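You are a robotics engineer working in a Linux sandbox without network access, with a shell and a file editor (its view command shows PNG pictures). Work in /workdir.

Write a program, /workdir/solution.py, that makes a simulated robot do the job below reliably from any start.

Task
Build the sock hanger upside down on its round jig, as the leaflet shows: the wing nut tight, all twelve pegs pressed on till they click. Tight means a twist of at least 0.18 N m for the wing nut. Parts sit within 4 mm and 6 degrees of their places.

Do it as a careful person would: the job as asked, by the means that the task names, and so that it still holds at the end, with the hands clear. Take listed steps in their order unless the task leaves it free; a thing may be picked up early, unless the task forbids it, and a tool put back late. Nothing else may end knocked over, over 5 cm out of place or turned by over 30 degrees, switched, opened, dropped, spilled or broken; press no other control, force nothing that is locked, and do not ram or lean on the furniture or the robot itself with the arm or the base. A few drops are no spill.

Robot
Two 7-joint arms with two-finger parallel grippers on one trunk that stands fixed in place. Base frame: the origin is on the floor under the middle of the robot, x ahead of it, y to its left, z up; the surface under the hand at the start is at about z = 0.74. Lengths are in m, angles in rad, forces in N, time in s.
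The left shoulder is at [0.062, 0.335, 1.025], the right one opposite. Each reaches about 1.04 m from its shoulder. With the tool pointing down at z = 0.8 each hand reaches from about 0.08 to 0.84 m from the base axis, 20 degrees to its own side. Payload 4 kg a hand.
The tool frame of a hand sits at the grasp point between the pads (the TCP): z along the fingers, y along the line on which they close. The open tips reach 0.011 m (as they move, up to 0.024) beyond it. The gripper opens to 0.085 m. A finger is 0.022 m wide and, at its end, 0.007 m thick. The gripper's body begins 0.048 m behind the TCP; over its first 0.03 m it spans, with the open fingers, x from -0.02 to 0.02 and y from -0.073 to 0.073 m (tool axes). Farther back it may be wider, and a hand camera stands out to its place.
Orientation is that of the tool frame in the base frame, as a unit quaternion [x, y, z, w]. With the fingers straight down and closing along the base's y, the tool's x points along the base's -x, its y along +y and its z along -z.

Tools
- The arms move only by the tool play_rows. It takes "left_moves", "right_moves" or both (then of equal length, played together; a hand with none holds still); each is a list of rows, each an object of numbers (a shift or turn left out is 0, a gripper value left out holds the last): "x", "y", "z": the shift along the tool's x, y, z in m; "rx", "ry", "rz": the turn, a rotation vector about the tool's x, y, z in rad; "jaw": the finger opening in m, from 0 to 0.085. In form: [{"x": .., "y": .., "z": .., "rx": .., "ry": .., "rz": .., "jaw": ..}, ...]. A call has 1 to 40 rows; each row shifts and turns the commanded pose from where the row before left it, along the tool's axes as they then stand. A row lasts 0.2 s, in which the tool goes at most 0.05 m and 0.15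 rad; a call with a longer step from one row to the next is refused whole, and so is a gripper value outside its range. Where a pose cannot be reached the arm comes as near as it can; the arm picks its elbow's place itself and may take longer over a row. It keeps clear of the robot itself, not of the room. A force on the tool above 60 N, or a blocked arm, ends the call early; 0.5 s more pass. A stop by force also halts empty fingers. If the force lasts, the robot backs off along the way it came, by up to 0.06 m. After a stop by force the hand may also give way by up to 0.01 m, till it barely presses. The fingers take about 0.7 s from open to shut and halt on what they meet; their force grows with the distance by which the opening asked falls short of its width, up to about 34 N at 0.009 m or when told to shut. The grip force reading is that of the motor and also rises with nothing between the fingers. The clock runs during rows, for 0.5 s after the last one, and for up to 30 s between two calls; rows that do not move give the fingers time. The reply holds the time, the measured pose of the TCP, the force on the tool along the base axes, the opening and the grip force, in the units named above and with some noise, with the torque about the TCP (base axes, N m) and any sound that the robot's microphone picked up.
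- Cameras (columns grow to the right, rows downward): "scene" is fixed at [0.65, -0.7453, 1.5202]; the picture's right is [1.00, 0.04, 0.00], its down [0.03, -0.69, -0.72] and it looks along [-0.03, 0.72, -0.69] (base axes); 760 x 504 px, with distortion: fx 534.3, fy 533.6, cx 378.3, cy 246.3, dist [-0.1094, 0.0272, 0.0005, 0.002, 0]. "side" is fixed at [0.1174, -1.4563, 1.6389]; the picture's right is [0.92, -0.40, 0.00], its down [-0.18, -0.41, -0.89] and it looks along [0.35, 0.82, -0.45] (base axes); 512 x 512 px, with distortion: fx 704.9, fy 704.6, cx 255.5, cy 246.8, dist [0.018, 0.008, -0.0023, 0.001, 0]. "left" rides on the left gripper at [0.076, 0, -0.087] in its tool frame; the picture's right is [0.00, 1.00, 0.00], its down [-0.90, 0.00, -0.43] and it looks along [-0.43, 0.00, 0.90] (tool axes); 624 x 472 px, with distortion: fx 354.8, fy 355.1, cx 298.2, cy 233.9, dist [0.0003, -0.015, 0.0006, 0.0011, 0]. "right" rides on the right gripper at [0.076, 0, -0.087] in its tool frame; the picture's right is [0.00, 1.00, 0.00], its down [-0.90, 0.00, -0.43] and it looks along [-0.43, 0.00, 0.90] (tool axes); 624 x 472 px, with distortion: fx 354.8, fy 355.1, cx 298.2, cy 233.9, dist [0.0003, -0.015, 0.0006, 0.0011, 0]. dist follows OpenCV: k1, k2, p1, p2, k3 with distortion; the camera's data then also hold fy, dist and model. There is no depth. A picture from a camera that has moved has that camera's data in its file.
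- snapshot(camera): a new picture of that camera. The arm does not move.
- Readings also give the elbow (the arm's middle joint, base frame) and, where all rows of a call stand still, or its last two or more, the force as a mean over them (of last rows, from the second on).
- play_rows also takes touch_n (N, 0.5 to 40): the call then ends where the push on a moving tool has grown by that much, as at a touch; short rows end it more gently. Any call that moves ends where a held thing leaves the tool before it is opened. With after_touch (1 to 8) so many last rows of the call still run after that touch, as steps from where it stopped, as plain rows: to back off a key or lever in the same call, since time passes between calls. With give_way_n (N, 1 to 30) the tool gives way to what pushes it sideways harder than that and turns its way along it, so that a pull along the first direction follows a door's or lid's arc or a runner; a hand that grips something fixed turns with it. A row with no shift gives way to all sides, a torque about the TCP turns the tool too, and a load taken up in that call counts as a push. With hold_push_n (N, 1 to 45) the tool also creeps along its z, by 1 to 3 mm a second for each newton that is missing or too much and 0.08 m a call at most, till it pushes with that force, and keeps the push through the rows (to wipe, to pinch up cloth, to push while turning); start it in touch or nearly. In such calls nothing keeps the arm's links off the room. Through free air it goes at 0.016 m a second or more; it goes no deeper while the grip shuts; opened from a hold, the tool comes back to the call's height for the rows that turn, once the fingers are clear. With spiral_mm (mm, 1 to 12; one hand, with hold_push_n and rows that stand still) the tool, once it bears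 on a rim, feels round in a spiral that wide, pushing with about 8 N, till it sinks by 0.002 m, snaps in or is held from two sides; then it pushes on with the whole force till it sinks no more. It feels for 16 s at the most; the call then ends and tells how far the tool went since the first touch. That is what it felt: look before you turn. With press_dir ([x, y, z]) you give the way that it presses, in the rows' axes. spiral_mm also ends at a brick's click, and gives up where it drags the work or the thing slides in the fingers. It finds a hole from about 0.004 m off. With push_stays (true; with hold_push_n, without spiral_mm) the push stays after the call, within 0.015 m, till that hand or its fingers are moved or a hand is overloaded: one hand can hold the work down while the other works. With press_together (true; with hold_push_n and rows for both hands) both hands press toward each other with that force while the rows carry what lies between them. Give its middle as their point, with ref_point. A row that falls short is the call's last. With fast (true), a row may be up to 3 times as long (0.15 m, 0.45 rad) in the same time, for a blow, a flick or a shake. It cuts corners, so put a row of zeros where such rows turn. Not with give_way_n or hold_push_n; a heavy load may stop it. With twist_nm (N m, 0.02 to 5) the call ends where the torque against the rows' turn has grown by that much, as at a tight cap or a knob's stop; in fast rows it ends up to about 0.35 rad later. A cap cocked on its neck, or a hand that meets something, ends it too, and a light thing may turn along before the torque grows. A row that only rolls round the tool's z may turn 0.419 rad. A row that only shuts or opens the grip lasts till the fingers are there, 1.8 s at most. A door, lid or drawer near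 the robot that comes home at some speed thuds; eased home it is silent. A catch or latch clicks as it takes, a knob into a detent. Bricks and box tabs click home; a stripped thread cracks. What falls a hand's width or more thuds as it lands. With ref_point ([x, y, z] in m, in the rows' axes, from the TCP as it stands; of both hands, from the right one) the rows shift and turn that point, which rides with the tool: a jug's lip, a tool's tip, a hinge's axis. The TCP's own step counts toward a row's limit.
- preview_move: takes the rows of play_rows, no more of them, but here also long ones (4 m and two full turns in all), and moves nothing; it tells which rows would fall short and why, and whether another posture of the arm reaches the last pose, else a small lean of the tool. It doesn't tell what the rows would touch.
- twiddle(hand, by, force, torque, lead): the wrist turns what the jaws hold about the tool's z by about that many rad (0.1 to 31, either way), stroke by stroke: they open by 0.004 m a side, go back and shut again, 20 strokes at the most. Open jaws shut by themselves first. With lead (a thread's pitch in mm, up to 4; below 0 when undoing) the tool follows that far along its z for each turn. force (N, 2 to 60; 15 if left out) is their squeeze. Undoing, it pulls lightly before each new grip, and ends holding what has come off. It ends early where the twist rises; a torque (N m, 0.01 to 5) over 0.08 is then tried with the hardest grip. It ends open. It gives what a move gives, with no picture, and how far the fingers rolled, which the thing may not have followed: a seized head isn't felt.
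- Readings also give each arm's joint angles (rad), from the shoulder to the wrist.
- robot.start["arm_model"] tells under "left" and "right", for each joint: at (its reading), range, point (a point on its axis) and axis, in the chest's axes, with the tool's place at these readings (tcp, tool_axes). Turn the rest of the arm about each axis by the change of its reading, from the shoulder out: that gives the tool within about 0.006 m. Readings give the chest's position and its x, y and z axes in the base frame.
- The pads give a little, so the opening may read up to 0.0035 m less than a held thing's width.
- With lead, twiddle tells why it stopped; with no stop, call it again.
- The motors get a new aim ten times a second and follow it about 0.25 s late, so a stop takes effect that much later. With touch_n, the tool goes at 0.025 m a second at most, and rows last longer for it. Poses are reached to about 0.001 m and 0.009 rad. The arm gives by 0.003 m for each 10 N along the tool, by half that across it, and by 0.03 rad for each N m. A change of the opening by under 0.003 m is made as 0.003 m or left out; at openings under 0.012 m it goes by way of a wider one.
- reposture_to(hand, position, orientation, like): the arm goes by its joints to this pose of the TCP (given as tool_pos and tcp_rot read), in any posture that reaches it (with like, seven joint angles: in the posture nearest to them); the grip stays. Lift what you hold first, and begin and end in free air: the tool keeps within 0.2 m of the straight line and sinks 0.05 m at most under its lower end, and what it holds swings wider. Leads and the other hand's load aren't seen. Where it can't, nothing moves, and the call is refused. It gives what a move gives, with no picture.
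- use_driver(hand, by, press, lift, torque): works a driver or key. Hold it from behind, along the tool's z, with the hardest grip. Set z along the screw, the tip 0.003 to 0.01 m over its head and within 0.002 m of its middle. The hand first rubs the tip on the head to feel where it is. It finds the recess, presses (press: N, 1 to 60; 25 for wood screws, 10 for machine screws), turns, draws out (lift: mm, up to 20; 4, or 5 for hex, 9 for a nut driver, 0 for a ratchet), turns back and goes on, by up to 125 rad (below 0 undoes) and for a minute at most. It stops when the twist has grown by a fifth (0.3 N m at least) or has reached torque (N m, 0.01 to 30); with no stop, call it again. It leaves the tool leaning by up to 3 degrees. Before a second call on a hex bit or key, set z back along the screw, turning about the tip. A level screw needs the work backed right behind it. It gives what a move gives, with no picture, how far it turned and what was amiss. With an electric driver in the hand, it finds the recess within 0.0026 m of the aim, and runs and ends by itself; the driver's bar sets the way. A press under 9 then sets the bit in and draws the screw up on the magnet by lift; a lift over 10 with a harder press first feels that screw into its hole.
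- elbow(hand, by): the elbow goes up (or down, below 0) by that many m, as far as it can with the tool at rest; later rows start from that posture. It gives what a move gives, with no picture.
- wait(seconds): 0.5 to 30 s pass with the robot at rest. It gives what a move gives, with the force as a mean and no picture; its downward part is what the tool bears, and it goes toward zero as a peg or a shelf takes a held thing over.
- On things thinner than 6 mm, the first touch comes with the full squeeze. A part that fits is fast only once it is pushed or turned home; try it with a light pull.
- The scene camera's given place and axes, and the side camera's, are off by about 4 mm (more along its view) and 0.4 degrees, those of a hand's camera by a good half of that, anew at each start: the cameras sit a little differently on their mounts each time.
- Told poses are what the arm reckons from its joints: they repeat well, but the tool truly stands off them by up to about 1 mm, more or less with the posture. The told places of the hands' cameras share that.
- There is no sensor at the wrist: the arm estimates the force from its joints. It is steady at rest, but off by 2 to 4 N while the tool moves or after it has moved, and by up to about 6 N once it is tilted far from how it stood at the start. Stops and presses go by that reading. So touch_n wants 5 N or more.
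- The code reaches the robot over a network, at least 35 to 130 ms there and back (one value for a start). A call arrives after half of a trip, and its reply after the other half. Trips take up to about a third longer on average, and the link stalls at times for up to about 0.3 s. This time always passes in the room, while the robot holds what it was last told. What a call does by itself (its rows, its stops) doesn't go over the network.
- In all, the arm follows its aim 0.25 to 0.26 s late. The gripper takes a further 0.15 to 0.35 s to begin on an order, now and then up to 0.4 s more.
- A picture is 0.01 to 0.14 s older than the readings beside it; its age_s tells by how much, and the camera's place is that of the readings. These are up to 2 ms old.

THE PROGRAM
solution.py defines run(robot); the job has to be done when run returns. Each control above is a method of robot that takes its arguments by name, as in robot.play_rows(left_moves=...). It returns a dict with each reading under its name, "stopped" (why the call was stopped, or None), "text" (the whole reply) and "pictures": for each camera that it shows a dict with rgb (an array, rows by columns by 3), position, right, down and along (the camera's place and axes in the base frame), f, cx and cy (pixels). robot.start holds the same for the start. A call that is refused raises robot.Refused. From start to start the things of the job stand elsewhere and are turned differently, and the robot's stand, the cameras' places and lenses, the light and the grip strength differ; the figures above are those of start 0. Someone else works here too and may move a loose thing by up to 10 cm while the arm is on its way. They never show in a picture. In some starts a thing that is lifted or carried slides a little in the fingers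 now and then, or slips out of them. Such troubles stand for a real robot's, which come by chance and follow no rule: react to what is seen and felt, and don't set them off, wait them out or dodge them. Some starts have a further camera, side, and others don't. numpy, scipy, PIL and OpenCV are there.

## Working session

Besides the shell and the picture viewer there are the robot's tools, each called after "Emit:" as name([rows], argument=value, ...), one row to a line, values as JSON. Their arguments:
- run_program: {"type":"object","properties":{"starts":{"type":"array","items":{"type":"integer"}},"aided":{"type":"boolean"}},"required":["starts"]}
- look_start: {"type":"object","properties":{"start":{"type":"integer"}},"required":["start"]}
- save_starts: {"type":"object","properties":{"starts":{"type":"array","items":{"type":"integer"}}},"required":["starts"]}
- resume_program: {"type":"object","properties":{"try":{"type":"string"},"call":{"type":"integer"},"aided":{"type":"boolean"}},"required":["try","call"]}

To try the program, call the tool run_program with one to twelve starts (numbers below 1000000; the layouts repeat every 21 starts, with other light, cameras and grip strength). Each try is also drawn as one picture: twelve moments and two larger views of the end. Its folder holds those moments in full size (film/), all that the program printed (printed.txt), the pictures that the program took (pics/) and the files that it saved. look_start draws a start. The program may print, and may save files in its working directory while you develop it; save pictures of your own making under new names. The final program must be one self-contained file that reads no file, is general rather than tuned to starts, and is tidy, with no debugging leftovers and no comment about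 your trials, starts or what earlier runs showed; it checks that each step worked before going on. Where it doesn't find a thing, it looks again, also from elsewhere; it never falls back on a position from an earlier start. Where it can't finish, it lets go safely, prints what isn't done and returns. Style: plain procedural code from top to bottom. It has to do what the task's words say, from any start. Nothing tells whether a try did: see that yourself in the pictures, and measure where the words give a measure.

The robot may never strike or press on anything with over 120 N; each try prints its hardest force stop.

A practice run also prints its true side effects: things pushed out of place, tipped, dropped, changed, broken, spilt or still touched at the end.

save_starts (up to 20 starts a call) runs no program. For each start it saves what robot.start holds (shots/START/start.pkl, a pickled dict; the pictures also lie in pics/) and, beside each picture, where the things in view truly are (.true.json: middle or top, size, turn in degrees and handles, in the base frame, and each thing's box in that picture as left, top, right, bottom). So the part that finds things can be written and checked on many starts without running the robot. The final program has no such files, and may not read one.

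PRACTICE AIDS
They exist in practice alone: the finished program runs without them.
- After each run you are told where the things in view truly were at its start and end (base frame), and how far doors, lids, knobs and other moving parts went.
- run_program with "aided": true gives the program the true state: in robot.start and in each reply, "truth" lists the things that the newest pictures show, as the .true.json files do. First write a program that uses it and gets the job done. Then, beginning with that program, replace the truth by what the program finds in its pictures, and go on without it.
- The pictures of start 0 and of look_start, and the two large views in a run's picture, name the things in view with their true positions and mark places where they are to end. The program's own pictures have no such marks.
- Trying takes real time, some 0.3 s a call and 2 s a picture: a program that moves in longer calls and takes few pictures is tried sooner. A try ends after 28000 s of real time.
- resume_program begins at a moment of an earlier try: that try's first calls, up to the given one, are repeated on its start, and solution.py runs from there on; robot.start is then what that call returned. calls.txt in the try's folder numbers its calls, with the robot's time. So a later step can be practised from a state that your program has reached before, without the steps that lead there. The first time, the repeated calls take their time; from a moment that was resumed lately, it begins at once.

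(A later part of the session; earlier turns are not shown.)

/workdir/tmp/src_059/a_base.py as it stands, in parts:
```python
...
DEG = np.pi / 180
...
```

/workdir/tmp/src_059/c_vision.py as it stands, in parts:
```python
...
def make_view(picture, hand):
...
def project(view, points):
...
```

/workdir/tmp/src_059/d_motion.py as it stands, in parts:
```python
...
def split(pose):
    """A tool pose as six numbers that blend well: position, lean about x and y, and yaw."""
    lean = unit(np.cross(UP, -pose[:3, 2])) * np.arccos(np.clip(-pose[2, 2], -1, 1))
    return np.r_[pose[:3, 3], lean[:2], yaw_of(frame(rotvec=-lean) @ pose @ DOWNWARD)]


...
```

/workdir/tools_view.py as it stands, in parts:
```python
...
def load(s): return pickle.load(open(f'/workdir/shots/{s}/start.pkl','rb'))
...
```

Emit:
run_program(starts=[154,158,159,160,161,162,163,164,165,166,167,168])

```text
start 154: the program ran to its end; ended at 1342 s after 706 calls; force stops 0; side effects: none; picture: runs/059_start154/film.png
truly, at the start (base frame, m): hanger arm middle [0.518, 0.2, 0.75], turned 96.0 degrees; hanger arm middle [0.587, 0.227, 0.75], turned 90.0 degrees; hanger arm middle [0.633, 0.304, 0.75], turned 98.0 degrees; hanger arm middle [0.69, 0.199, 0.75], turned 87.0 degrees; hanger arm middle [0.732, 0.205, 0.75], turned 93.0 degrees; hanger arm middle [0.843, 0.28, 0.75], turned 96.0 degrees; hub cover middle [0.75, -0.22, 0.744], turned -110.0 degrees; hanger peg middle [0.555, -0.218, 0.784], turned -90.0 degrees; hanger peg middle [0.555, -0.266, 0.784], turned -90.0 degrees; hanger peg middle [0.555, -0.314, 0.784], turned -90.0 degrees; hanger peg middle [0.555, -0.362, 0.784], turned -90.0 degrees; hanger peg middle [0.61, -0.218, 0.784], turned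 -90.0 degrees; hanger peg middle [0.61, -0.266, 0.784], turned -90.0 degrees; hanger peg middle [0.61, -0.314, 0.784], turned -90.0 degrees; hanger peg middle [0.61, -0.362, 0.784], turned -90.0 degrees; hanger peg middle [0.665, -0.218, 0.784], turned -90.0 degrees
truly, at the end (base frame, m): hanger arm middle [0.756, -0.042, 0.833], turned -31.0 degrees; hanger arm middle [0.615, -0.04, 0.833], turned -151.0 degrees; hanger arm middle [0.758, 0.039, 0.833], turned 28.0 degrees; hanger arm middle [0.688, 0.082, 0.833], turned 89.0 degrees; hanger arm middle [0.684, -0.082, 0.833], turned -91.0 degrees; hanger arm middle [0.617, 0.042, 0.833], turned 148.0 degrees; hub cover middle [0.686, -0.001, 0.838], turned -21.0 degrees; hanger peg middle [0.758, -0.043, 0.868], turned -30.0 degrees; hanger peg middle [0.613, -0.042, 0.868], turned -151.0 degrees; hanger peg middle [0.688, 0.136, 0.868], turned 90.0 degrees; hanger peg middle [0.568, -0.067, 0.868], turned -151.0 degrees; hanger peg middle [0.688, 0.084, 0.868], turned -90.0 degrees; hanger peg middle [0.684, -0.084, 0.868], turned -92.0 degrees; hanger peg middle [0.803, -0.07, 0.868], turned -31.0 degrees; hanger peg middle [0.57, 0.071, 0.869], turned 149.0 degrees; hanger peg middle [0.76, 0.04, 0.868], turned 28.0 degrees

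start 158: the program ran to its end; ended at 1292 s after 705 calls; force stops 0; side effects: none; picture: runs/059_start158/film.png
truly, at the start (base frame, m): hanger arm middle [0.524, 0.251, 0.75], turned 83.0 degrees; hanger arm middle [0.579, 0.256, 0.75], turned 96.0 degrees; hanger arm middle [0.636, 0.216, 0.75], turned 85.0 degrees; hanger arm middle [0.684, 0.273, 0.75], turned 92.0 degrees; hanger arm middle [0.726, 0.254, 0.75], turned 82.0 degrees; hanger arm middle [0.836, 0.307, 0.75], turned 55.0 degrees; hub cover middle [0.783, -0.205, 0.744], turned -118.0 degrees; hanger peg middle [0.555, -0.218, 0.784], turned -90.0 degrees; hanger peg middle [0.555, -0.266, 0.784], turned -90.0 degrees; hanger peg middle [0.555, -0.314, 0.784], turned -90.0 degrees; hanger peg middle [0.555, -0.362, 0.784], turned -90.0 degrees; hanger peg middle [0.61, -0.218, 0.784], turned -90.0 degrees; hanger peg middle [0.61, -0.266, 0.784], turned -90.0 degrees; hanger peg middle [0.61, -0.314, 0.784], turned -90.0 degrees; hanger peg middle [0.61, -0.362, 0.784], turned -90.0 degrees; hanger peg middle [0.665, -0.218, 0.784], turned -90.0 degrees
truly, at the end (base frame, m): hanger arm middle [0.754, -0.043, 0.833], turned -33.0 degrees; hanger arm middle [0.759, 0.038, 0.833], turned 26.0 degrees; hanger arm middle [0.691, 0.084, 0.833], turned 86.0 degrees; hanger arm middle [0.617, 0.047, 0.833], turned 146.0 degrees; hanger arm middle [0.612, -0.035, 0.833], turned -154.0 degrees; hanger arm middle [0.681, -0.08, 0.833], turned -93.0 degrees; hub cover middle [0.685, 0.001, 0.838], turned -66.0 degrees; hanger peg middle [0.756, -0.044, 0.868], turned 147.0 degrees; hanger peg middle [0.61, -0.036, 0.868], turned -153.0 degrees; hanger peg middle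 [0.8, -0.072, 0.868], turned 147.0 degrees; hanger peg middle [0.563, -0.059, 0.868], turned -153.0 degrees; hanger peg middle [0.691, 0.086, 0.868], turned -93.0 degrees; hanger peg middle [0.681, -0.082, 0.868], turned 87.0 degrees; hanger peg middle [0.694, 0.138, 0.868], turned 86.0 degrees; hanger peg middle [0.678, -0.134, 0.868], turned -93.0 degrees; hanger peg middle [0.76, 0.039, 0.868], turned 26.0 degrees

start 159: the program ran to its end; ended at 1302 s after 701 calls; force stops 0; side effects: none; picture: runs/059_start159/film.png
truly, at the start (base frame, m): hanger arm middle [0.522, 0.28, 0.75], turned 91.0 degrees; hanger arm middle [0.57, 0.233, 0.75], turned 79.0 degrees; hanger arm middle [0.627, 0.244, 0.75], turned 88.0 degrees; hanger arm middle [0.674, 0.235, 0.75], turned 79.0 degrees; hanger arm middle [0.831, 0.179, 0.75], turned 74.0 degrees; hanger arm middle [0.75, 0.278, 0.75], turned 64.0 degrees; hub cover middle [0.873, -0.161, 0.744], turned -80.0 degrees; hanger peg middle [0.555, -0.218, 0.784], turned -90.0 degrees; hanger peg middle [0.555, -0.266, 0.784], turned -90.0 degrees; hanger peg middle [0.555, -0.314, 0.784], turned -90.0 degrees; hanger peg middle [0.555, -0.362, 0.784], turned -90.0 degrees; hanger peg middle [0.61, -0.218, 0.784], turned -90.0 degrees; hanger peg middle [0.61, -0.266, 0.784], turned -90.0 degrees; hanger peg middle [0.61, -0.314, 0.784], turned -90.0 degrees; hanger peg middle [0.61, -0.362, 0.784], turned -90.0 degrees; hanger peg middle [0.665, -0.218, 0.784], turned -90.0 degrees
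truly, at the end (base frame, m): hanger arm middle [0.682, -0.081, 0.833], turned -93.0 degrees; hanger arm middle [0.754, -0.043, 0.833], turned -32.0 degrees; hanger arm middle [0.613, -0.037, 0.833], turned -153.0 degrees; hanger arm middle [0.688, 0.083, 0.833], turned 88.0 degrees; hanger arm middle [0.616, 0.045, 0.833], turned 147.0 degrees; hanger arm middle [0.759, 0.038, 0.833], turned 26.0 degrees; hub cover middle [0.686, 0.0, 0.838], turned -55.0 degrees; hanger peg middle [0.756, -0.044, 0.868], turned -34.0 degrees; hanger peg middle [0.611, -0.038, 0.868], turned -152.0 degrees; hanger peg middle [0.69, 0.137, 0.868], turned 88.0 degrees; hanger peg middle [0.565, -0.062, 0.868], turned 27.0 degrees; hanger peg middle [0.688, 0.085, 0.868], turned -91.0 degrees; hanger peg middle [0.682, -0.083, 0.868], turned 87.0 degrees; hanger peg middle [0.8, -0.072, 0.868], turned 148.0 degrees; hanger peg middle [0.571, 0.074, 0.868], turned -32.0 degrees; hanger peg middle [0.761, 0.039, 0.868], turned 27.0 degrees

start 160: the program ran to its end; ended at 1475 s after 769 calls; force stops 0; side effects: none; picture: runs/059_start160/film.png
truly, at the start (base frame, m): hanger arm middle [0.511, 0.324, 0.75], turned 93.0 degrees; hanger arm middle [0.581, 0.201, 0.75], turned 79.0 degrees; hanger arm middle [0.637, 0.213, 0.75], turned 86.0 degrees; hanger arm middle [0.686, 0.241, 0.75], turned 96.0 degrees; hanger arm middle [0.732, 0.228, 0.75], turned 97.0 degrees; hanger arm middle [0.82, 0.202, 0.75], turned 76.0 degrees; hub cover middle [0.753, -0.165, 0.744], turned -89.0 degrees; hanger peg middle [0.555, -0.218, 0.784], turned -90.0 degrees; hanger peg middle [0.555, -0.266, 0.784], turned -90.0 degrees; hanger peg middle [0.555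, -0.314, 0.784], turned -90.0 degrees; hanger peg middle [0.555, -0.362, 0.784], turned -90.0 degrees; hanger peg middle [0.61, -0.218, 0.784], turned -90.0 degrees; hanger peg middle [0.61, -0.266, 0.784], turned -90.0 degrees; hanger peg middle [0.61, -0.314, 0.784], turned -90.0 degrees; hanger peg middle [0.61, -0.362, 0.784], turned -90.0 degrees; hanger peg middle [0.665, -0.218, 0.784], turned -90.0 degrees
truly, at the end (base frame, m): hanger arm middle [0.754, -0.043, 0.833], turned -33.0 degrees; hanger arm middle [0.612, -0.034, 0.833], turned -154.0 degrees; hanger arm middle [0.69, 0.084, 0.833], turned 87.0 degrees; hanger arm middle [0.758, 0.039, 0.833], turned 27.0 degrees; hanger arm middle [0.617, 0.047, 0.833], turned 147.0 degrees; hanger arm middle [0.681, -0.079, 0.833], turned -93.0 degrees; hub cover middle [0.686, 0.002, 0.838], turned -154.0 degrees; hanger peg middle [0.755, -0.044, 0.868], turned 147.0 degrees; hanger peg middle [0.61, -0.035, 0.868], turned -154.0 degrees; hanger peg middle [0.799, -0.072, 0.869], turned 147.0 degrees; hanger peg middle [0.563, -0.058, 0.868], turned -154.0 degrees; hanger peg middle [0.69, 0.086, 0.868], turned -93.0 degrees; hanger peg middle [0.681, -0.081, 0.868], turned -93.0 degrees; hanger peg middle [0.693, 0.138, 0.868], turned 87.0 degrees; hanger peg middle [0.678, -0.133, 0.868], turned 86.0 degrees; hanger peg middle [0.76, 0.04, 0.868], turned 27.0 degrees

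start 161: the program ran to its end; ended at 2169 s after 983 calls; force stops 0; side effects: none; picture: runs/059_start161/film.png
truly, at the start (base frame, m): hanger arm middle [0.542, 0.323, 0.75], turned 88.0 degrees; hanger arm middle [0.582, 0.169, 0.75], turned 101.0 degrees; hanger arm middle [0.609, 0.32, 0.75], turned 71.0 degrees; hanger arm middle [0.683, 0.251, 0.75], turned 96.0 degrees; hanger arm middle [0.862, 0.148, 0.75], turned 59.0 degrees; hanger arm middle [0.742, 0.255, 0.75], turned 107.0 degrees; hub cover middle [0.766, -0.198, 0.744], turned -98.0 degrees; hanger peg middle [0.555, -0.218, 0.784], turned -90.0 degrees; hanger peg middle [0.555, -0.266, 0.784], turned -90.0 degrees; hanger peg middle [0.555, -0.314, 0.784], turned -90.0 degrees; hanger peg middle [0.555, -0.362, 0.784], turned -90.0 degrees; hanger peg middle [0.61, -0.218, 0.784], turned -90.0 degrees; hanger peg middle [0.61, -0.266, 0.784], turned -90.0 degrees; hanger peg middle [0.61, -0.314, 0.784], turned -90.0 degrees; hanger peg middle [0.61, -0.362, 0.784], turned -90.0 degrees; hanger peg middle [0.665, -0.218, 0.784], turned -90.0 degrees
truly, at the end (base frame, m): hanger arm middle [0.758, 0.041, 0.833], turned 28.0 degrees; hanger arm middle [0.616, 0.044, 0.833], turned 149.0 degrees; hanger arm middle [0.755, -0.041, 0.833], turned -31.0 degrees; hanger arm middle [0.688, 0.084, 0.833], turned 88.0 degrees; hanger arm middle [0.681, -0.079, 0.833], turned -93.0 degrees; hanger arm middle [0.613, -0.037, 0.833], turned -152.0 degrees; hub cover middle [0.685, 0.002, 0.838], turned 40.0 degrees; hanger peg middle [0.757, -0.042, 0.868], turned 149.0 degrees; hanger peg middle [0.611, -0.038, 0.868], turned -152.0 degrees; hanger peg middle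 [0.69, 0.138, 0.868], turned 89.0 degrees; hanger peg middle [0.565, -0.062, 0.868], turned 28.0 degrees; hanger peg middle [0.688, 0.086, 0.868], turned -91.0 degrees; hanger peg middle [0.681, -0.081, 0.868], turned 87.0 degrees; hanger peg middle [0.801, -0.069, 0.868], turned 148.0 degrees; hanger peg middle [0.57, 0.073, 0.868], turned 149.0 degrees; hanger peg middle [0.759, 0.042, 0.868], turned -151.0 degrees

start 162: the program ran to its end; ended at 1241 s after 686 calls; force stops 0; side effects: none; picture: runs/059_start162/film.png
truly, at the start (base frame, m): hanger arm middle [0.514, 0.293, 0.75], turned 95.0 degrees; hanger arm middle [0.578, 0.218, 0.75], turned 79.0 degrees; hanger arm middle [0.627, 0.262, 0.75], turned 94.0 degrees; hanger arm middle [0.666, 0.241, 0.75], turned 88.0 degrees; hanger arm middle [0.731, 0.251, 0.75], turned 86.0 degrees; hanger arm middle [0.767, 0.257, 0.75], turned 91.0 degrees; hub cover middle [0.859, -0.24, 0.744], turned -87.0 degrees; hanger peg middle [0.555, -0.218, 0.784], turned -90.0 degrees; hanger peg middle [0.555, -0.266, 0.784], turned -90.0 degrees; hanger peg middle [0.555, -0.314, 0.784], turned -90.0 degrees; hanger peg middle [0.555, -0.362, 0.784], turned -90.0 degrees; hanger peg middle [0.61, -0.218, 0.784], turned -90.0 degrees; hanger peg middle [0.61, -0.266, 0.784], turned -90.0 degrees; hanger peg middle [0.61, -0.314, 0.784], turned -90.0 degrees; hanger peg middle [0.61, -0.362, 0.784], turned -90.0 degrees; hanger peg middle [0.665, -0.218, 0.784], turned -90.0 degrees
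truly, at the end (base frame, m): hanger arm middle [0.754, -0.043, 0.833], turned -32.0 degrees; hanger arm middle [0.612, -0.035, 0.833], turned -153.0 degrees; hanger arm middle [0.758, 0.039, 0.833], turned 27.0 degrees; hanger arm middle [0.689, 0.083, 0.833], turned 87.0 degrees; hanger arm middle [0.616, 0.046, 0.833], turned 147.0 degrees; hanger arm middle [0.68, -0.08, 0.833], turned -94.0 degrees; hub cover middle [0.685, 0.001, 0.838], turned -65.0 degrees; hanger peg middle [0.755, -0.044, 0.868], turned -33.0 degrees; hanger peg middle [0.61, -0.037, 0.869], turned -153.0 degrees; hanger peg middle [0.8, -0.072, 0.868], turned -33.0 degrees; hanger peg middle [0.564, -0.06, 0.868], turned 27.0 degrees; hanger peg middle [0.689, 0.085, 0.868], turned -92.0 degrees; hanger peg middle [0.68, -0.082, 0.868], turned 87.0 degrees; hanger peg middle [0.691, 0.137, 0.868], turned 88.0 degrees; hanger peg middle [0.676, -0.134, 0.868], turned -95.0 degrees; hanger peg middle [0.76, 0.039, 0.868], turned 27.0 degrees

start 163: the program ran to its end; ended at 1359 s after 688 calls; force stops 0; side effects: none; picture: runs/059_start163/film.png
truly, at the start (base frame, m): hanger arm middle [0.534, 0.286, 0.75], turned 82.0 degrees; hanger arm middle [0.58, 0.286, 0.75], turned 93.0 degrees; hanger arm middle [0.625, 0.242, 0.75], turned 81.0 degrees; hanger arm middle [0.682, 0.277, 0.75], turned 98.0 degrees; hanger arm middle [0.731, 0.205, 0.75], turned 85.0 degrees; hanger arm middle [0.861, 0.24, 0.75], turned 121.0 degrees; hub cover middle [0.822, -0.205, 0.744], turned -99.0 degrees; hanger peg middle [0.555, -0.218, 0.784], turned -90.0 degrees; hanger peg middle [0.555, -0.266, 0.784], turned -90.0 degrees; hanger peg middle [0.555,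 -0.314, 0.784], turned -90.0 degrees; hanger peg middle [0.555, -0.362, 0.784], turned -90.0 degrees; hanger peg middle [0.61, -0.218, 0.784], turned -90.0 degrees; hanger peg middle [0.61, -0.266, 0.784], turned -90.0 degrees; hanger peg middle [0.61, -0.314, 0.784], turned -90.0 degrees; hanger peg middle [0.61, -0.362, 0.784], turned -90.0 degrees; hanger peg middle [0.665, -0.218, 0.784], turned -90.0 degrees
truly, at the end (base frame, m): hanger arm middle [0.756, 0.039, 0.833], turned 29.0 degrees; hanger arm middle [0.682, -0.082, 0.833], turned -91.0 degrees; hanger arm middle [0.685, 0.081, 0.833], turned 89.0 degrees; hanger arm middle [0.612, -0.039, 0.833], turned -152.0 degrees; hanger arm middle [0.755, -0.041, 0.833], turned -30.0 degrees; hanger arm middle [0.613, 0.041, 0.833], turned 150.0 degrees; hub cover middle [0.684, 0.0, 0.838], turned -47.0 degrees; hanger peg middle [0.757, -0.042, 0.868], turned 150.0 degrees; hanger peg middle [0.61, -0.04, 0.868], turned -152.0 degrees; hanger peg middle [0.686, 0.135, 0.868], turned -90.0 degrees; hanger peg middle [0.566, 0.068, 0.868], turned -30.0 degrees; hanger peg middle [0.685, 0.083, 0.868], turned -91.0 degrees; hanger peg middle [0.612, 0.042, 0.868], turned 149.0 degrees; hanger peg middle [0.802, -0.068, 0.868], turned -31.0 degrees; hanger peg middle [0.564, -0.065, 0.868], turned 29.0 degrees; hanger peg middle [0.758, 0.04, 0.869], turned 28.0 degrees

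start 164: the program ran to its end; ended at 1334 s after 703 calls; force stops 0; side effects: none; picture: runs/059_start164/film.png
truly, at the start (base frame, m): hanger arm middle [0.534, 0.226, 0.75], turned 80.0 degrees; hanger arm middle [0.592, 0.249, 0.75], turned 94.0 degrees; hanger arm middle [0.637, 0.293, 0.75], turned 85.0 degrees; hanger arm middle [0.674, 0.249, 0.75], turned 91.0 degrees; hanger arm middle [0.715, 0.302, 0.75], turned 84.0 degrees; hanger arm middle [0.847, 0.299, 0.75], turned 69.0 degrees; hub cover middle [0.775, -0.2, 0.744], turned -103.0 degrees; hanger peg middle [0.555, -0.218, 0.784], turned -90.0 degrees; hanger peg middle [0.555, -0.266, 0.784], turned -90.0 degrees; hanger peg middle [0.555, -0.314, 0.784], turned -90.0 degrees; hanger peg middle [0.555, -0.362, 0.784], turned -90.0 degrees; hanger peg middle [0.61, -0.218, 0.784], turned -90.0 degrees; hanger peg middle [0.61, -0.266, 0.784], turned -90.0 degrees; hanger peg middle [0.61, -0.314, 0.784], turned -90.0 degrees; hanger peg middle [0.61, -0.362, 0.784], turned -90.0 degrees; hanger peg middle [0.665, -0.218, 0.784], turned -90.0 degrees
truly, at the end (base frame, m): hanger arm middle [0.754, -0.044, 0.833], turned -33.0 degrees; hanger arm middle [0.612, -0.036, 0.833], turned -154.0 degrees; hanger arm middle [0.758, 0.038, 0.833], turned 27.0 degrees; hanger arm middle [0.688, 0.082, 0.833], turned 88.0 degrees; hanger arm middle [0.682, -0.081, 0.833], turned -92.0 degrees; hanger arm middle [0.616, 0.044, 0.833], turned 148.0 degrees; hub cover middle [0.685, 0.0, 0.838], turned -50.0 degrees; hanger peg middle [0.756, -0.045, 0.868], turned 148.0 degrees; hanger peg middle [0.61, -0.037, 0.868], turned -153.0 degrees; hanger peg middle [0.8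, -0.073, 0.868], turned -33.0 degrees; hanger peg middle [0.563, -0.061, 0.868], turned -153.0 degrees; hanger peg middle [0.688, 0.084, 0.868], turned -91.0 degrees; hanger peg middle [0.682, -0.084, 0.868], turned 88.0 degrees; hanger peg middle [0.689, 0.136, 0.868], turned 88.0 degrees; hanger peg middle [0.68, -0.135, 0.868], turned 88.0 degrees; hanger peg middle [0.759, 0.039, 0.868], turned 27.0 degrees

start 165: the program ran to its end; ended at 1283 s after 692 calls; force stops 0; side effects: none; picture: runs/059_start165/film.png
truly, at the start (base frame, m): hanger arm middle [0.529, 0.298, 0.75], turned 84.0 degrees; hanger arm middle [0.584, 0.292, 0.75], turned 90.0 degrees; hanger arm middle [0.621, 0.295, 0.75], turned 94.0 degrees; hanger arm middle [0.675, 0.243, 0.75], turned 83.0 degrees; hanger arm middle [0.723, 0.246, 0.75], turned 91.0 degrees; hanger arm middle [0.768, 0.252, 0.75], turned 91.0 degrees; hub cover middle [0.801, -0.236, 0.744], turned -90.0 degrees; hanger peg middle [0.555, -0.218, 0.784], turned -90.0 degrees; hanger peg middle [0.555, -0.266, 0.784], turned -90.0 degrees; hanger peg middle [0.555, -0.314, 0.784], turned -90.0 degrees; hanger peg middle [0.555, -0.362, 0.784], turned -90.0 degrees; hanger peg middle [0.61, -0.218, 0.784], turned -90.0 degrees; hanger peg middle [0.61, -0.266, 0.784], turned -90.0 degrees; hanger peg middle [0.61, -0.314, 0.784], turned -90.0 degrees; hanger peg middle [0.61, -0.362, 0.784], turned -90.0 degrees; hanger peg middle [0.665, -0.218, 0.784], turned -90.0 degrees
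truly, at the end (base frame, m): hanger arm middle [0.68, -0.082, 0.833], turned -94.0 degrees; hanger arm middle [0.759, 0.036, 0.833], turned 26.0 degrees; hanger arm middle [0.753, -0.046, 0.833], turned -34.0 degrees; hanger arm middle [0.69, 0.081, 0.833], turned 86.0 degrees; hanger arm middle [0.612, -0.037, 0.833], turned -154.0 degrees; hanger arm middle [0.617, 0.045, 0.833], turned 146.0 degrees; hub cover middle [0.685, 0.0, 0.838], turned -65.0 degrees; hanger peg middle [0.755, -0.047, 0.868], turned -34.0 degrees; hanger peg middle [0.61, -0.038, 0.868], turned -154.0 degrees; hanger peg middle [0.798, -0.076, 0.868], turned -34.0 degrees; hanger peg middle [0.564, -0.061, 0.868], turned 27.0 degrees; hanger peg middle [0.69, 0.083, 0.868], turned -92.0 degrees; hanger peg middle [0.679, -0.084, 0.868], turned 86.0 degrees; hanger peg middle [0.693, 0.135, 0.869], turned 86.0 degrees; hanger peg middle [0.676, -0.136, 0.868], turned 86.0 degrees; hanger peg middle [0.761, 0.037, 0.868], turned 26.0 degrees

start 166: the program ran to its end; ended at 1404 s after 737 calls; force stops 0; side effects: none; picture: runs/059_start166/film.png
truly, at the start (base frame, m): hanger arm middle [0.528, 0.202, 0.75], turned 102.0 degrees; hanger arm middle [0.585, 0.319, 0.75], turned 92.0 degrees; hanger arm middle [0.64, 0.288, 0.75], turned 89.0 degrees; hanger arm middle [0.689, 0.24, 0.75], turned 90.0 degrees; hanger arm middle [0.832, 0.277, 0.75], turned 109.0 degrees; hanger arm middle [0.728, 0.305, 0.75], turned 82.0 degrees; hub cover middle [0.838, -0.097, 0.744], turned -70.0 degrees; hanger peg middle [0.555, -0.218, 0.784], turned -90.0 degrees; hanger peg middle [0.555, -0.266, 0.784], turned -90.0 degrees; hanger peg middle [0.555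, -0.314, 0.784], turned -90.0 degrees; hanger peg middle [0.555, -0.362, 0.784], turned -90.0 degrees; hanger peg middle [0.61, -0.218, 0.784], turned -90.0 degrees; hanger peg middle [0.61, -0.266, 0.784], turned -90.0 degrees; hanger peg middle [0.61, -0.314, 0.784], turned -90.0 degrees; hanger peg middle [0.61, -0.362, 0.784], turned -90.0 degrees; hanger peg middle [0.665, -0.218, 0.784], turned -90.0 degrees
truly, at the end (base frame, m): hanger arm middle [0.612, -0.038, 0.833], turned -151.0 degrees; hanger arm middle [0.681, -0.082, 0.833], turned -93.0 degrees; hanger arm middle [0.753, -0.043, 0.833], turned -33.0 degrees; hanger arm middle [0.687, 0.082, 0.833], turned 88.0 degrees; hanger arm middle [0.615, 0.043, 0.833], turned 149.0 degrees; hanger arm middle [0.756, 0.038, 0.833], turned 27.0 degrees; hub cover middle [0.684, 0.0, 0.838], turned 18.0 degrees; hanger peg middle [0.755, -0.044, 0.868], turned 147.0 degrees; hanger peg middle [0.61, -0.039, 0.868], turned -151.0 degrees; hanger peg middle [0.798, -0.072, 0.868], turned -33.0 degrees; hanger peg middle [0.564, -0.064, 0.868], turned 28.0 degrees; hanger peg middle [0.687, 0.084, 0.868], turned -93.0 degrees; hanger peg middle [0.681, -0.084, 0.868], turned 88.0 degrees; hanger peg middle [0.689, 0.136, 0.868], turned -92.0 degrees; hanger peg middle [0.678, -0.136, 0.868], turned -93.0 degrees; hanger peg middle [0.758, 0.039, 0.868], turned -153.0 degrees

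start 167: the program ran to its end; ended at 1565 s after 762 calls; force stops 0; side effects: none; picture: runs/059_start167/film.png
truly, at the start (base frame, m): hanger arm middle [0.541, 0.209, 0.75], turned 86.0 degrees; hanger arm middle [0.585, 0.233, 0.75], turned 83.0 degrees; hanger arm middle [0.636, 0.255, 0.75], turned 96.0 degrees; hanger arm middle [0.685, 0.232, 0.75], turned 83.0 degrees; hanger arm middle [0.74, 0.234, 0.75], turned 86.0 degrees; hanger arm middle [0.777, 0.285, 0.75], turned 89.0 degrees; hub cover middle [0.832, -0.254, 0.744], turned -86.0 degrees; hanger peg middle [0.555, -0.218, 0.784], turned -90.0 degrees; hanger peg middle [0.555, -0.266, 0.784], turned -90.0 degrees; hanger peg middle [0.555, -0.314, 0.784], turned -90.0 degrees; hanger peg middle [0.555, -0.362, 0.784], turned -90.0 degrees; hanger peg middle [0.61, -0.218, 0.784], turned -90.0 degrees; hanger peg middle [0.61, -0.266, 0.784], turned -90.0 degrees; hanger peg middle [0.61, -0.314, 0.784], turned -90.0 degrees; hanger peg middle [0.61, -0.362, 0.784], turned -90.0 degrees; hanger peg middle [0.665, -0.218, 0.784], turned -90.0 degrees
truly, at the end (base frame, m): hanger arm middle [0.688, 0.081, 0.833], turned 87.0 degrees; hanger arm middle [0.682, -0.082, 0.833], turned -92.0 degrees; hanger arm middle [0.612, -0.038, 0.833], turned -152.0 degrees; hanger arm middle [0.754, -0.044, 0.833], turned -33.0 degrees; hanger arm middle [0.758, 0.037, 0.833], turned 26.0 degrees; hanger arm middle [0.616, 0.045, 0.833], turned 147.0 degrees; hub cover middle [0.684, 0.0, 0.838], turned -27.0 degrees; hanger peg middle [0.755, -0.045, 0.868], turned 147.0 degrees; hanger peg middle [0.61, -0.039, 0.868], turned 27.0 degrees; hanger peg middle [0.799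, -0.074, 0.868], turned -34.0 degrees; hanger peg middle [0.564, -0.063, 0.868], turned 28.0 degrees; hanger peg middle [0.688, 0.083, 0.868], turned -92.0 degrees; hanger peg middle [0.681, -0.084, 0.868], turned 88.0 degrees; hanger peg middle [0.691, 0.135, 0.868], turned 88.0 degrees; hanger peg middle [0.679, -0.136, 0.868], turned 87.0 degrees; hanger peg middle [0.76, 0.037, 0.868], turned 26.0 degrees

start 168: the program ran to its end; ended at 1611 s after 693 calls; force stops 0; side effects: none; picture: runs/059_start168/film.png
truly, at the start (base frame, m): hanger arm middle [0.512, 0.276, 0.75], turned 88.0 degrees; hanger arm middle [0.566, 0.163, 0.75], turned 110.0 degrees; hanger arm middle [0.628, 0.294, 0.75], turned 83.0 degrees; hanger arm middle [0.686, 0.257, 0.75], turned 86.0 degrees; hanger arm middle [0.844, 0.207, 0.75], turned 98.0 degrees; hanger arm middle [0.788, 0.227, 0.75], turned 87.0 degrees; hub cover middle [0.765, -0.194, 0.744], turned -100.0 degrees; hanger peg middle [0.555, -0.218, 0.784], turned -90.0 degrees; hanger peg middle [0.555, -0.266, 0.784], turned -90.0 degrees; hanger peg middle [0.555, -0.314, 0.784], turned -90.0 degrees; hanger peg middle [0.555, -0.362, 0.784], turned -90.0 degrees; hanger peg middle [0.61, -0.218, 0.784], turned -90.0 degrees; hanger peg middle [0.61, -0.266, 0.784], turned -90.0 degrees; hanger peg middle [0.61, -0.314, 0.784], turned -90.0 degrees; hanger peg middle [0.61, -0.362, 0.784], turned -90.0 degrees; hanger peg middle [0.665, -0.218, 0.784], turned -90.0 degrees
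truly, at the end (base frame, m): hanger arm middle [0.683, -0.081, 0.833], turned -91.0 degrees; hanger arm middle [0.685, 0.082, 0.833], turned 91.0 degrees; hanger arm middle [0.756, 0.041, 0.833], turned 30.0 degrees; hanger arm middle [0.756, -0.04, 0.833], turned -30.0 degrees; hanger arm middle [0.614, 0.042, 0.833], turned 149.0 degrees; hanger arm middle [0.613, -0.039, 0.833], turned -151.0 degrees; hub cover middle [0.685, 0.001, 0.838], turned -13.0 degrees; hanger peg middle [0.685, 0.084, 0.868], turned -88.0 degrees; hanger peg middle [0.611, -0.04, 0.868], turned -152.0 degrees; hanger peg middle [0.684, 0.137, 0.868], turned -89.0 degrees; hanger peg middle [0.566, -0.065, 0.868], turned -151.0 degrees; hanger peg middle [0.758, -0.041, 0.868], turned 150.0 degrees; hanger peg middle [0.613, 0.044, 0.868], turned -31.0 degrees; hanger peg middle [0.803, -0.067, 0.868], turned 150.0 degrees; hanger peg middle [0.568, 0.07, 0.868], turned -29.0 degrees; hanger peg middle [0.757, 0.042, 0.868], turned -150.0 degrees
```

```bash
cd /workdir; for d in runs/059_*; do echo "$d: $(wc -c < $d/printed.txt) $(head -c 300 $d/printed.txt)"; done; cat tmp/ends.py; ls runs/059_start161 runs/059_start161/film; python tmp/ends.py 059; cat tmp/t71.py
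```

```text
runs/059_start154: 0 
runs/059_start158: 0 
runs/059_start159: 0 
runs/059_start160: 0 
runs/059_start161: 0 
runs/059_start162: 0 
runs/059_start163: 0 
runs/059_start164: 0 
runs/059_start165: 0 
runs/059_start166: 0 
runs/059_start167: 0 
runs/059_start168: 0 
import sys,glob
from PIL import Image, ImageDraw
fs=sorted(glob.glob(f'/workdir/runs/{sys.argv[1]}_start*/film.png'))
box=tuple(int(x) for x in sys.argv[2:6]) if len(sys.argv)>2 else (200,650,480,890)
w,h=box[2]-box[0],box[3]-box[1]; k=1.3
S=Image.new('RGB',(int(w*k)*4,int(h*k)*((len(fs)+3)//4)))
for i,f in enumerate(fs):
    im=Image.open(f).convert('RGB').crop(box).resize((int(w*k),int(h*k)),Image.LANCZOS)
    ImageDraw.Draw(im).text((4,4),f.split('/')[-2],fill=(255,255,0))
    S.paste(im,(i%4*im.width,i//4*im.height))
S.save('/workdir/tmp/ends.png')
runs/059_start161:
calls.txt
film
film.png
pics
printed.txt
solution.py

runs/059_start161/film:
00_0s.png
01_44s.png
02_93s.png
03_205s.png
04_297s.png
05_465s.png
06_665s.png
07_989s.png
08_1356s.png
09_1667s.png
10_1952s.png
11_2169s.png
exec(open('/workdir/off.py').read())
run=sys.argv[1]; lo=int(sys.argv[2]); hi=int(sys.argv[3])
files=[f for f in sorted(glob.glob(f'/workdir/runs/{run}/pics/*.png'),key=lambda f:int(f.split('/')[-1].split('_')[0])) if '/000_' not in f]
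calls=[(int(l.split()[0]),l.split()[1]) for l in open(f'/workdir/runs/{run}/calls.txt') if 'snapshot' in l]
for (n,t),f in zip(calls,files):
    if lo<=n<=hi:
        c=json.load(open(f[:-3]+'json')); T=np.eye(4); T[:3,:3]=np.array([c['right'],c['down'],c['along']]).T; T[:3,3]=c['position']
        u,_,v=np.linalg.svd(T[:3,:3]); T[:3,:3]=u@v
        s=split(T@inv(MOUNT)); print(n,t,f.split('/')[-1][:5],(s[:3]/MM).round().astype(int),(s[3:]/DEG).round().astype(int),end=' | ')
```

View /workdir/tmp/ends.png

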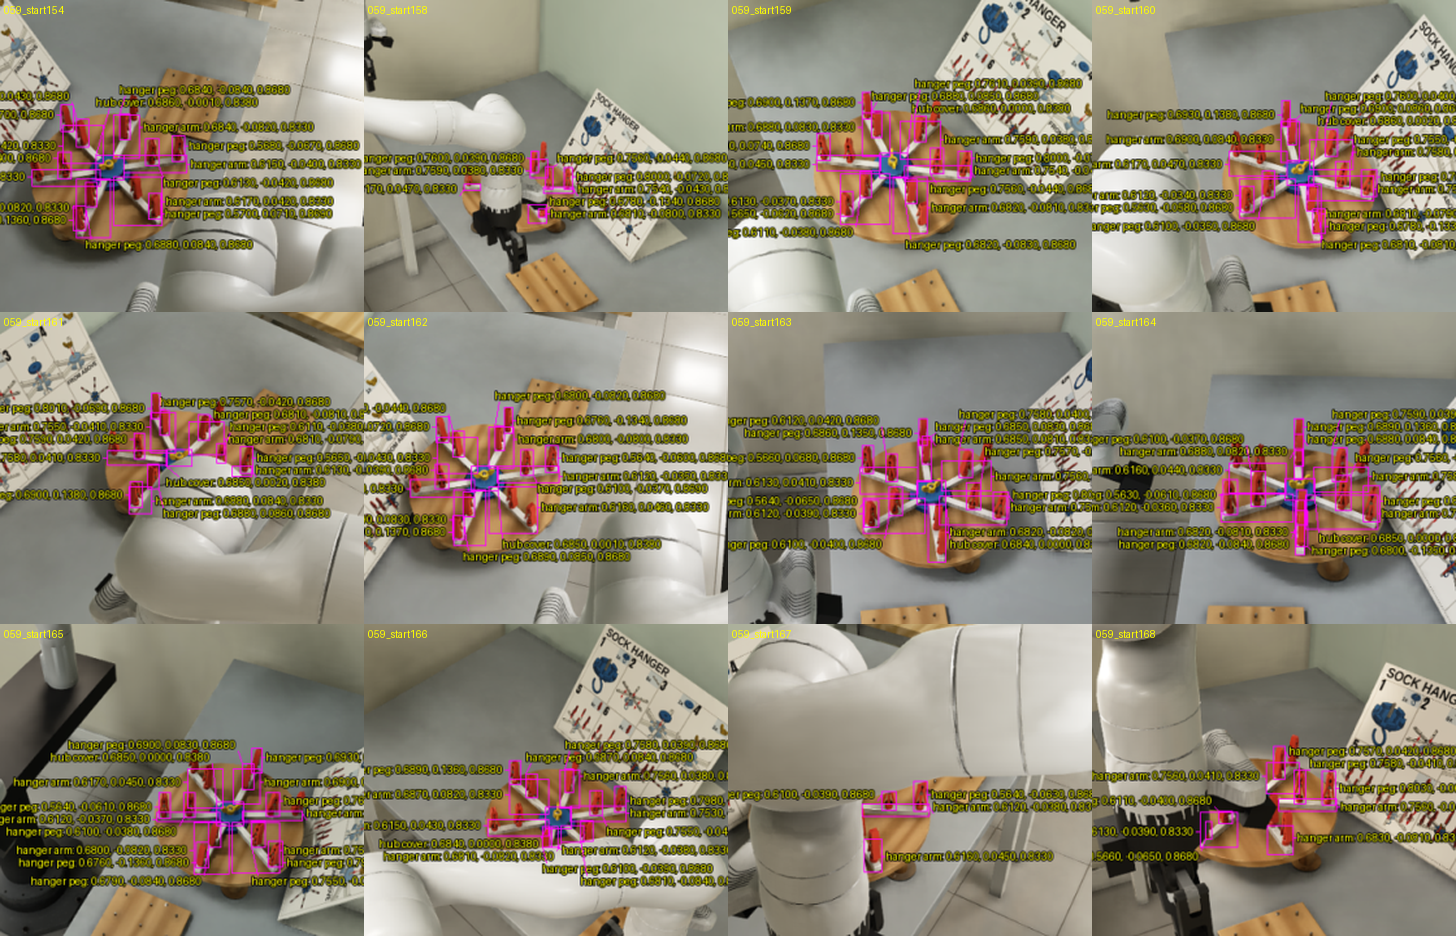

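```bash
cd /workdir && grep -n "def hunt" -A32 src/e_find.py; cat > tmp/t96.py <<'EOF'
exec(open('/workdir/off.py').read())
from PIL import Image, ImageDraw
S=Image.new('RGB',(468*4,354*3))
for k,d in enumerate(sorted(glob.glob('/workdir/runs/059_*'))):
    files=[f for f in sorted(glob.glob(d+'/pics/*.png'),key=lambda f:int(f.split('/')[-1].split('_')[0])) if '/000_' not in f]
    def view(f):
        c=json.load(open(f[:-3]+'json')); c['rgb']=np.array(Image.open(f).convert('RGB')); return make_view(c,{'mount error':np.eye(4),'opening':0.085})
    pts=np.array([(0.685+0.137*np.cos(a),0.137*np.sin(a),z) for a in (28+60*np.arange(6))*DEG for z in (0.835,0.9)])
    def score(f):
        p=project(view(f),pts); return ((p>0)&(p<(624,400))).all(1).sum()
    f=max(files[-6:],key=score)
    im=Image.open(f).convert('RGB').resize((468,354),Image.LANCZOS); ImageDraw.Draw(im).text((4,4),d[-8:],fill=(255,255,0)); S.paste(im,(k%4*468,k//4*354))
    calls=[int(l.split()[0]) for l in open(d+'/calls.txt') if 'snapshot' in l]
    ev=[]
    for n,f in zip(calls,files):
        c=json.load(open(f[:-3]+'json'))
        if abs(c['right'][2])>0.3: ev.append((n,f.split('/')[-1][:-4]))
    print(d[-8:],len(files),ev)
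S.save('/workdir/tmp/last059.png')
EOF
python tmp/t96.py
```

```text
190:def hunt(job, hand, part):
191-    """Looks for the parts of this kind that are missing, first where one was lost, then all round on the hand's side."""
192-    def look_round(target, swing, pitch, further):
193-        height = JIG_HEIGHT * (off_centre(job, target) < JIG_RADIUS and target[2] > job["table"] + 0.05)
194-        target = np.r_[target[:2], job["table"] + height]
195-        views = [look_from(job, hand, target, job["ceiling"] - target[2] + further, swing, pitch + more * DEG, lean * DEG)
196-                 for more, lean in ((0, 25), (17, 0), (0, -25))]
197-        scan(job, views, part, True)
198-
199-    for target, swing, pitch in lookouts(job, hand):
200-        if missing(job, part) <= 0:
201-            break
202-        known = job["loose"]
203-        look_round(target, swing, pitch, 0.14 if target is job["lost at"] else 0.19)
204-        for thing in functools.reduce(without, known, job["loose"]):
205-            if length((middle_of(thing) - target)[:2]) > 0.05:
206-                job["loose"] = without(job["loose"], thing)
207-                look_round(middle_of(thing), swing, pitch, 0.14)
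208-    job["lost at"] = None
209-
210-
211-def survey(job, hand, parts):
212-    """Finds the parts of these kinds that are laid out on the hand's side of the jig."""
213-    for ahead, aside, pitch in ((-0.08, 0.28, -16), (0.13, 0.26, -24)):
214-        views = [look_from(job, hand, beside_jig(job, hand, ahead, aside), 0.34, 0, pitch * DEG, lean * DEG)
215-                 for lean in (0, -20 * np.sign(hand["shoulder"][1]))]
216-        for part in parts:
217-            scan(job, views, part, False)
218-    for part in parts:
219-        hunt(job, hand, part)
220-
221-
222-def note_loss(job, position, thing=None):
start154 155 [(10, '013_left'), (14, '018_left'), (24, '032_right'), (28, '037_right'), (53, '068_left'), (57, '072_left'), (59, '075_left'), (63, '079_left')]
start158 150 [(10, '013_left'), (14, '018_left'), (23, '030_right'), (27, '035_right')]
start159 150 [(10, '013_left'), (14, '018_left'), (23, '031_right'), (27, '036_right')]
start160 176 [(10, '013_left'), (14, '018_left'), (23, '030_right'), (27, '035_right'), (190, '223_left'), (194, '227_left'), (196, '230_left'), (200, '234_left'), (202, '237_left'), (206, '241_left')]
start161 220 [(10, '013_left'), (14, '018_left'), (24, '031_right'), (28, '036_right'), (39, '051_left'), (43, '056_left'), (45, '059_left'), (49, '063_left'), (137, '162_left'), (141, '166_left'), (143, '169_left'), (147, '173_left'), (194, '224_left'), (198, '228_left'), (200, '231_left'), (204, '235_left'), (216, '248_left'), (220, '252_left'), (234, '267_left'), (238, '271_left'), (246, '280_left'), (250, '284_left'), (264, '299_left'), (268, '303_left'), (276, '312_left'), (280, '316_left'), (288, '325_left'), (292, '329_left'), (306, '344_left'), (310, '348_left'), (322, '361_left'), (326, '365_left'), (378, '419_right'), (382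, '423_right')]
start162 153 [(10, '013_left'), (14, '018_left'), (24, '032_right'), (28, '037_right')]
start163 165 [(10, '013_left'), (14, '018_left'), (23, '030_right'), (27, '035_right'), (102, '125_left'), (106, '130_left'), (108, '133_left'), (112, '137_left'), (180, '211_left'), (184, '216_left'), (609, '660_right'), (613, '665_right'), (615, '667_right'), (619, '671_right')]
start164 164 [(10, '013_left'), (14, '018_left'), (23, '030_right'), (27, '035_right'), (142, '171_left'), (146, '175_left'), (177, '209_right'), (181, '213_right'), (183, '216_right'), (187, '220_right')]
start165 145 [(10, '013_left'), (14, '018_left'), (24, '031_right'), (28, '036_right')]
start166 159 [(10, '013_left'), (14, '018_left'), (23, '031_right'), (27, '036_right'), (144, '174_left'), (148, '178_left')]
start167 165 [(10, '013_left'), (14, '018_left'), (24, '032_right'), (28, '037_right'), (139, '168_left'), (143, '172_left'), (157, '188_left'), (161, '192_left'), (507, '558_right'), (511, '562_right'), (573, '626_right'), (577, '631_right')]
start168 181 [(10, '013_left'), (14, '018_left'), (23, '031_right'), (27, '036_right'), (32, '043_left'), (36, '048_left'), (38, '051_left'), (42, '055_left'), (44, '058_left'), (48, '062_left'), (50, '065_left'), (54, '069_left'), (56, '072_left'), (60, '076_left'), (62, '079_left'), (66, '083_left'), (68, '086_left'), (72, '090_left'), (74, '093_left'), (78, '097_left'), (80, '100_left'), (85, '105_left'), (191, '218_left'), (195, '222_left'), (450, '488_right'), (454, '492_right')]
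```

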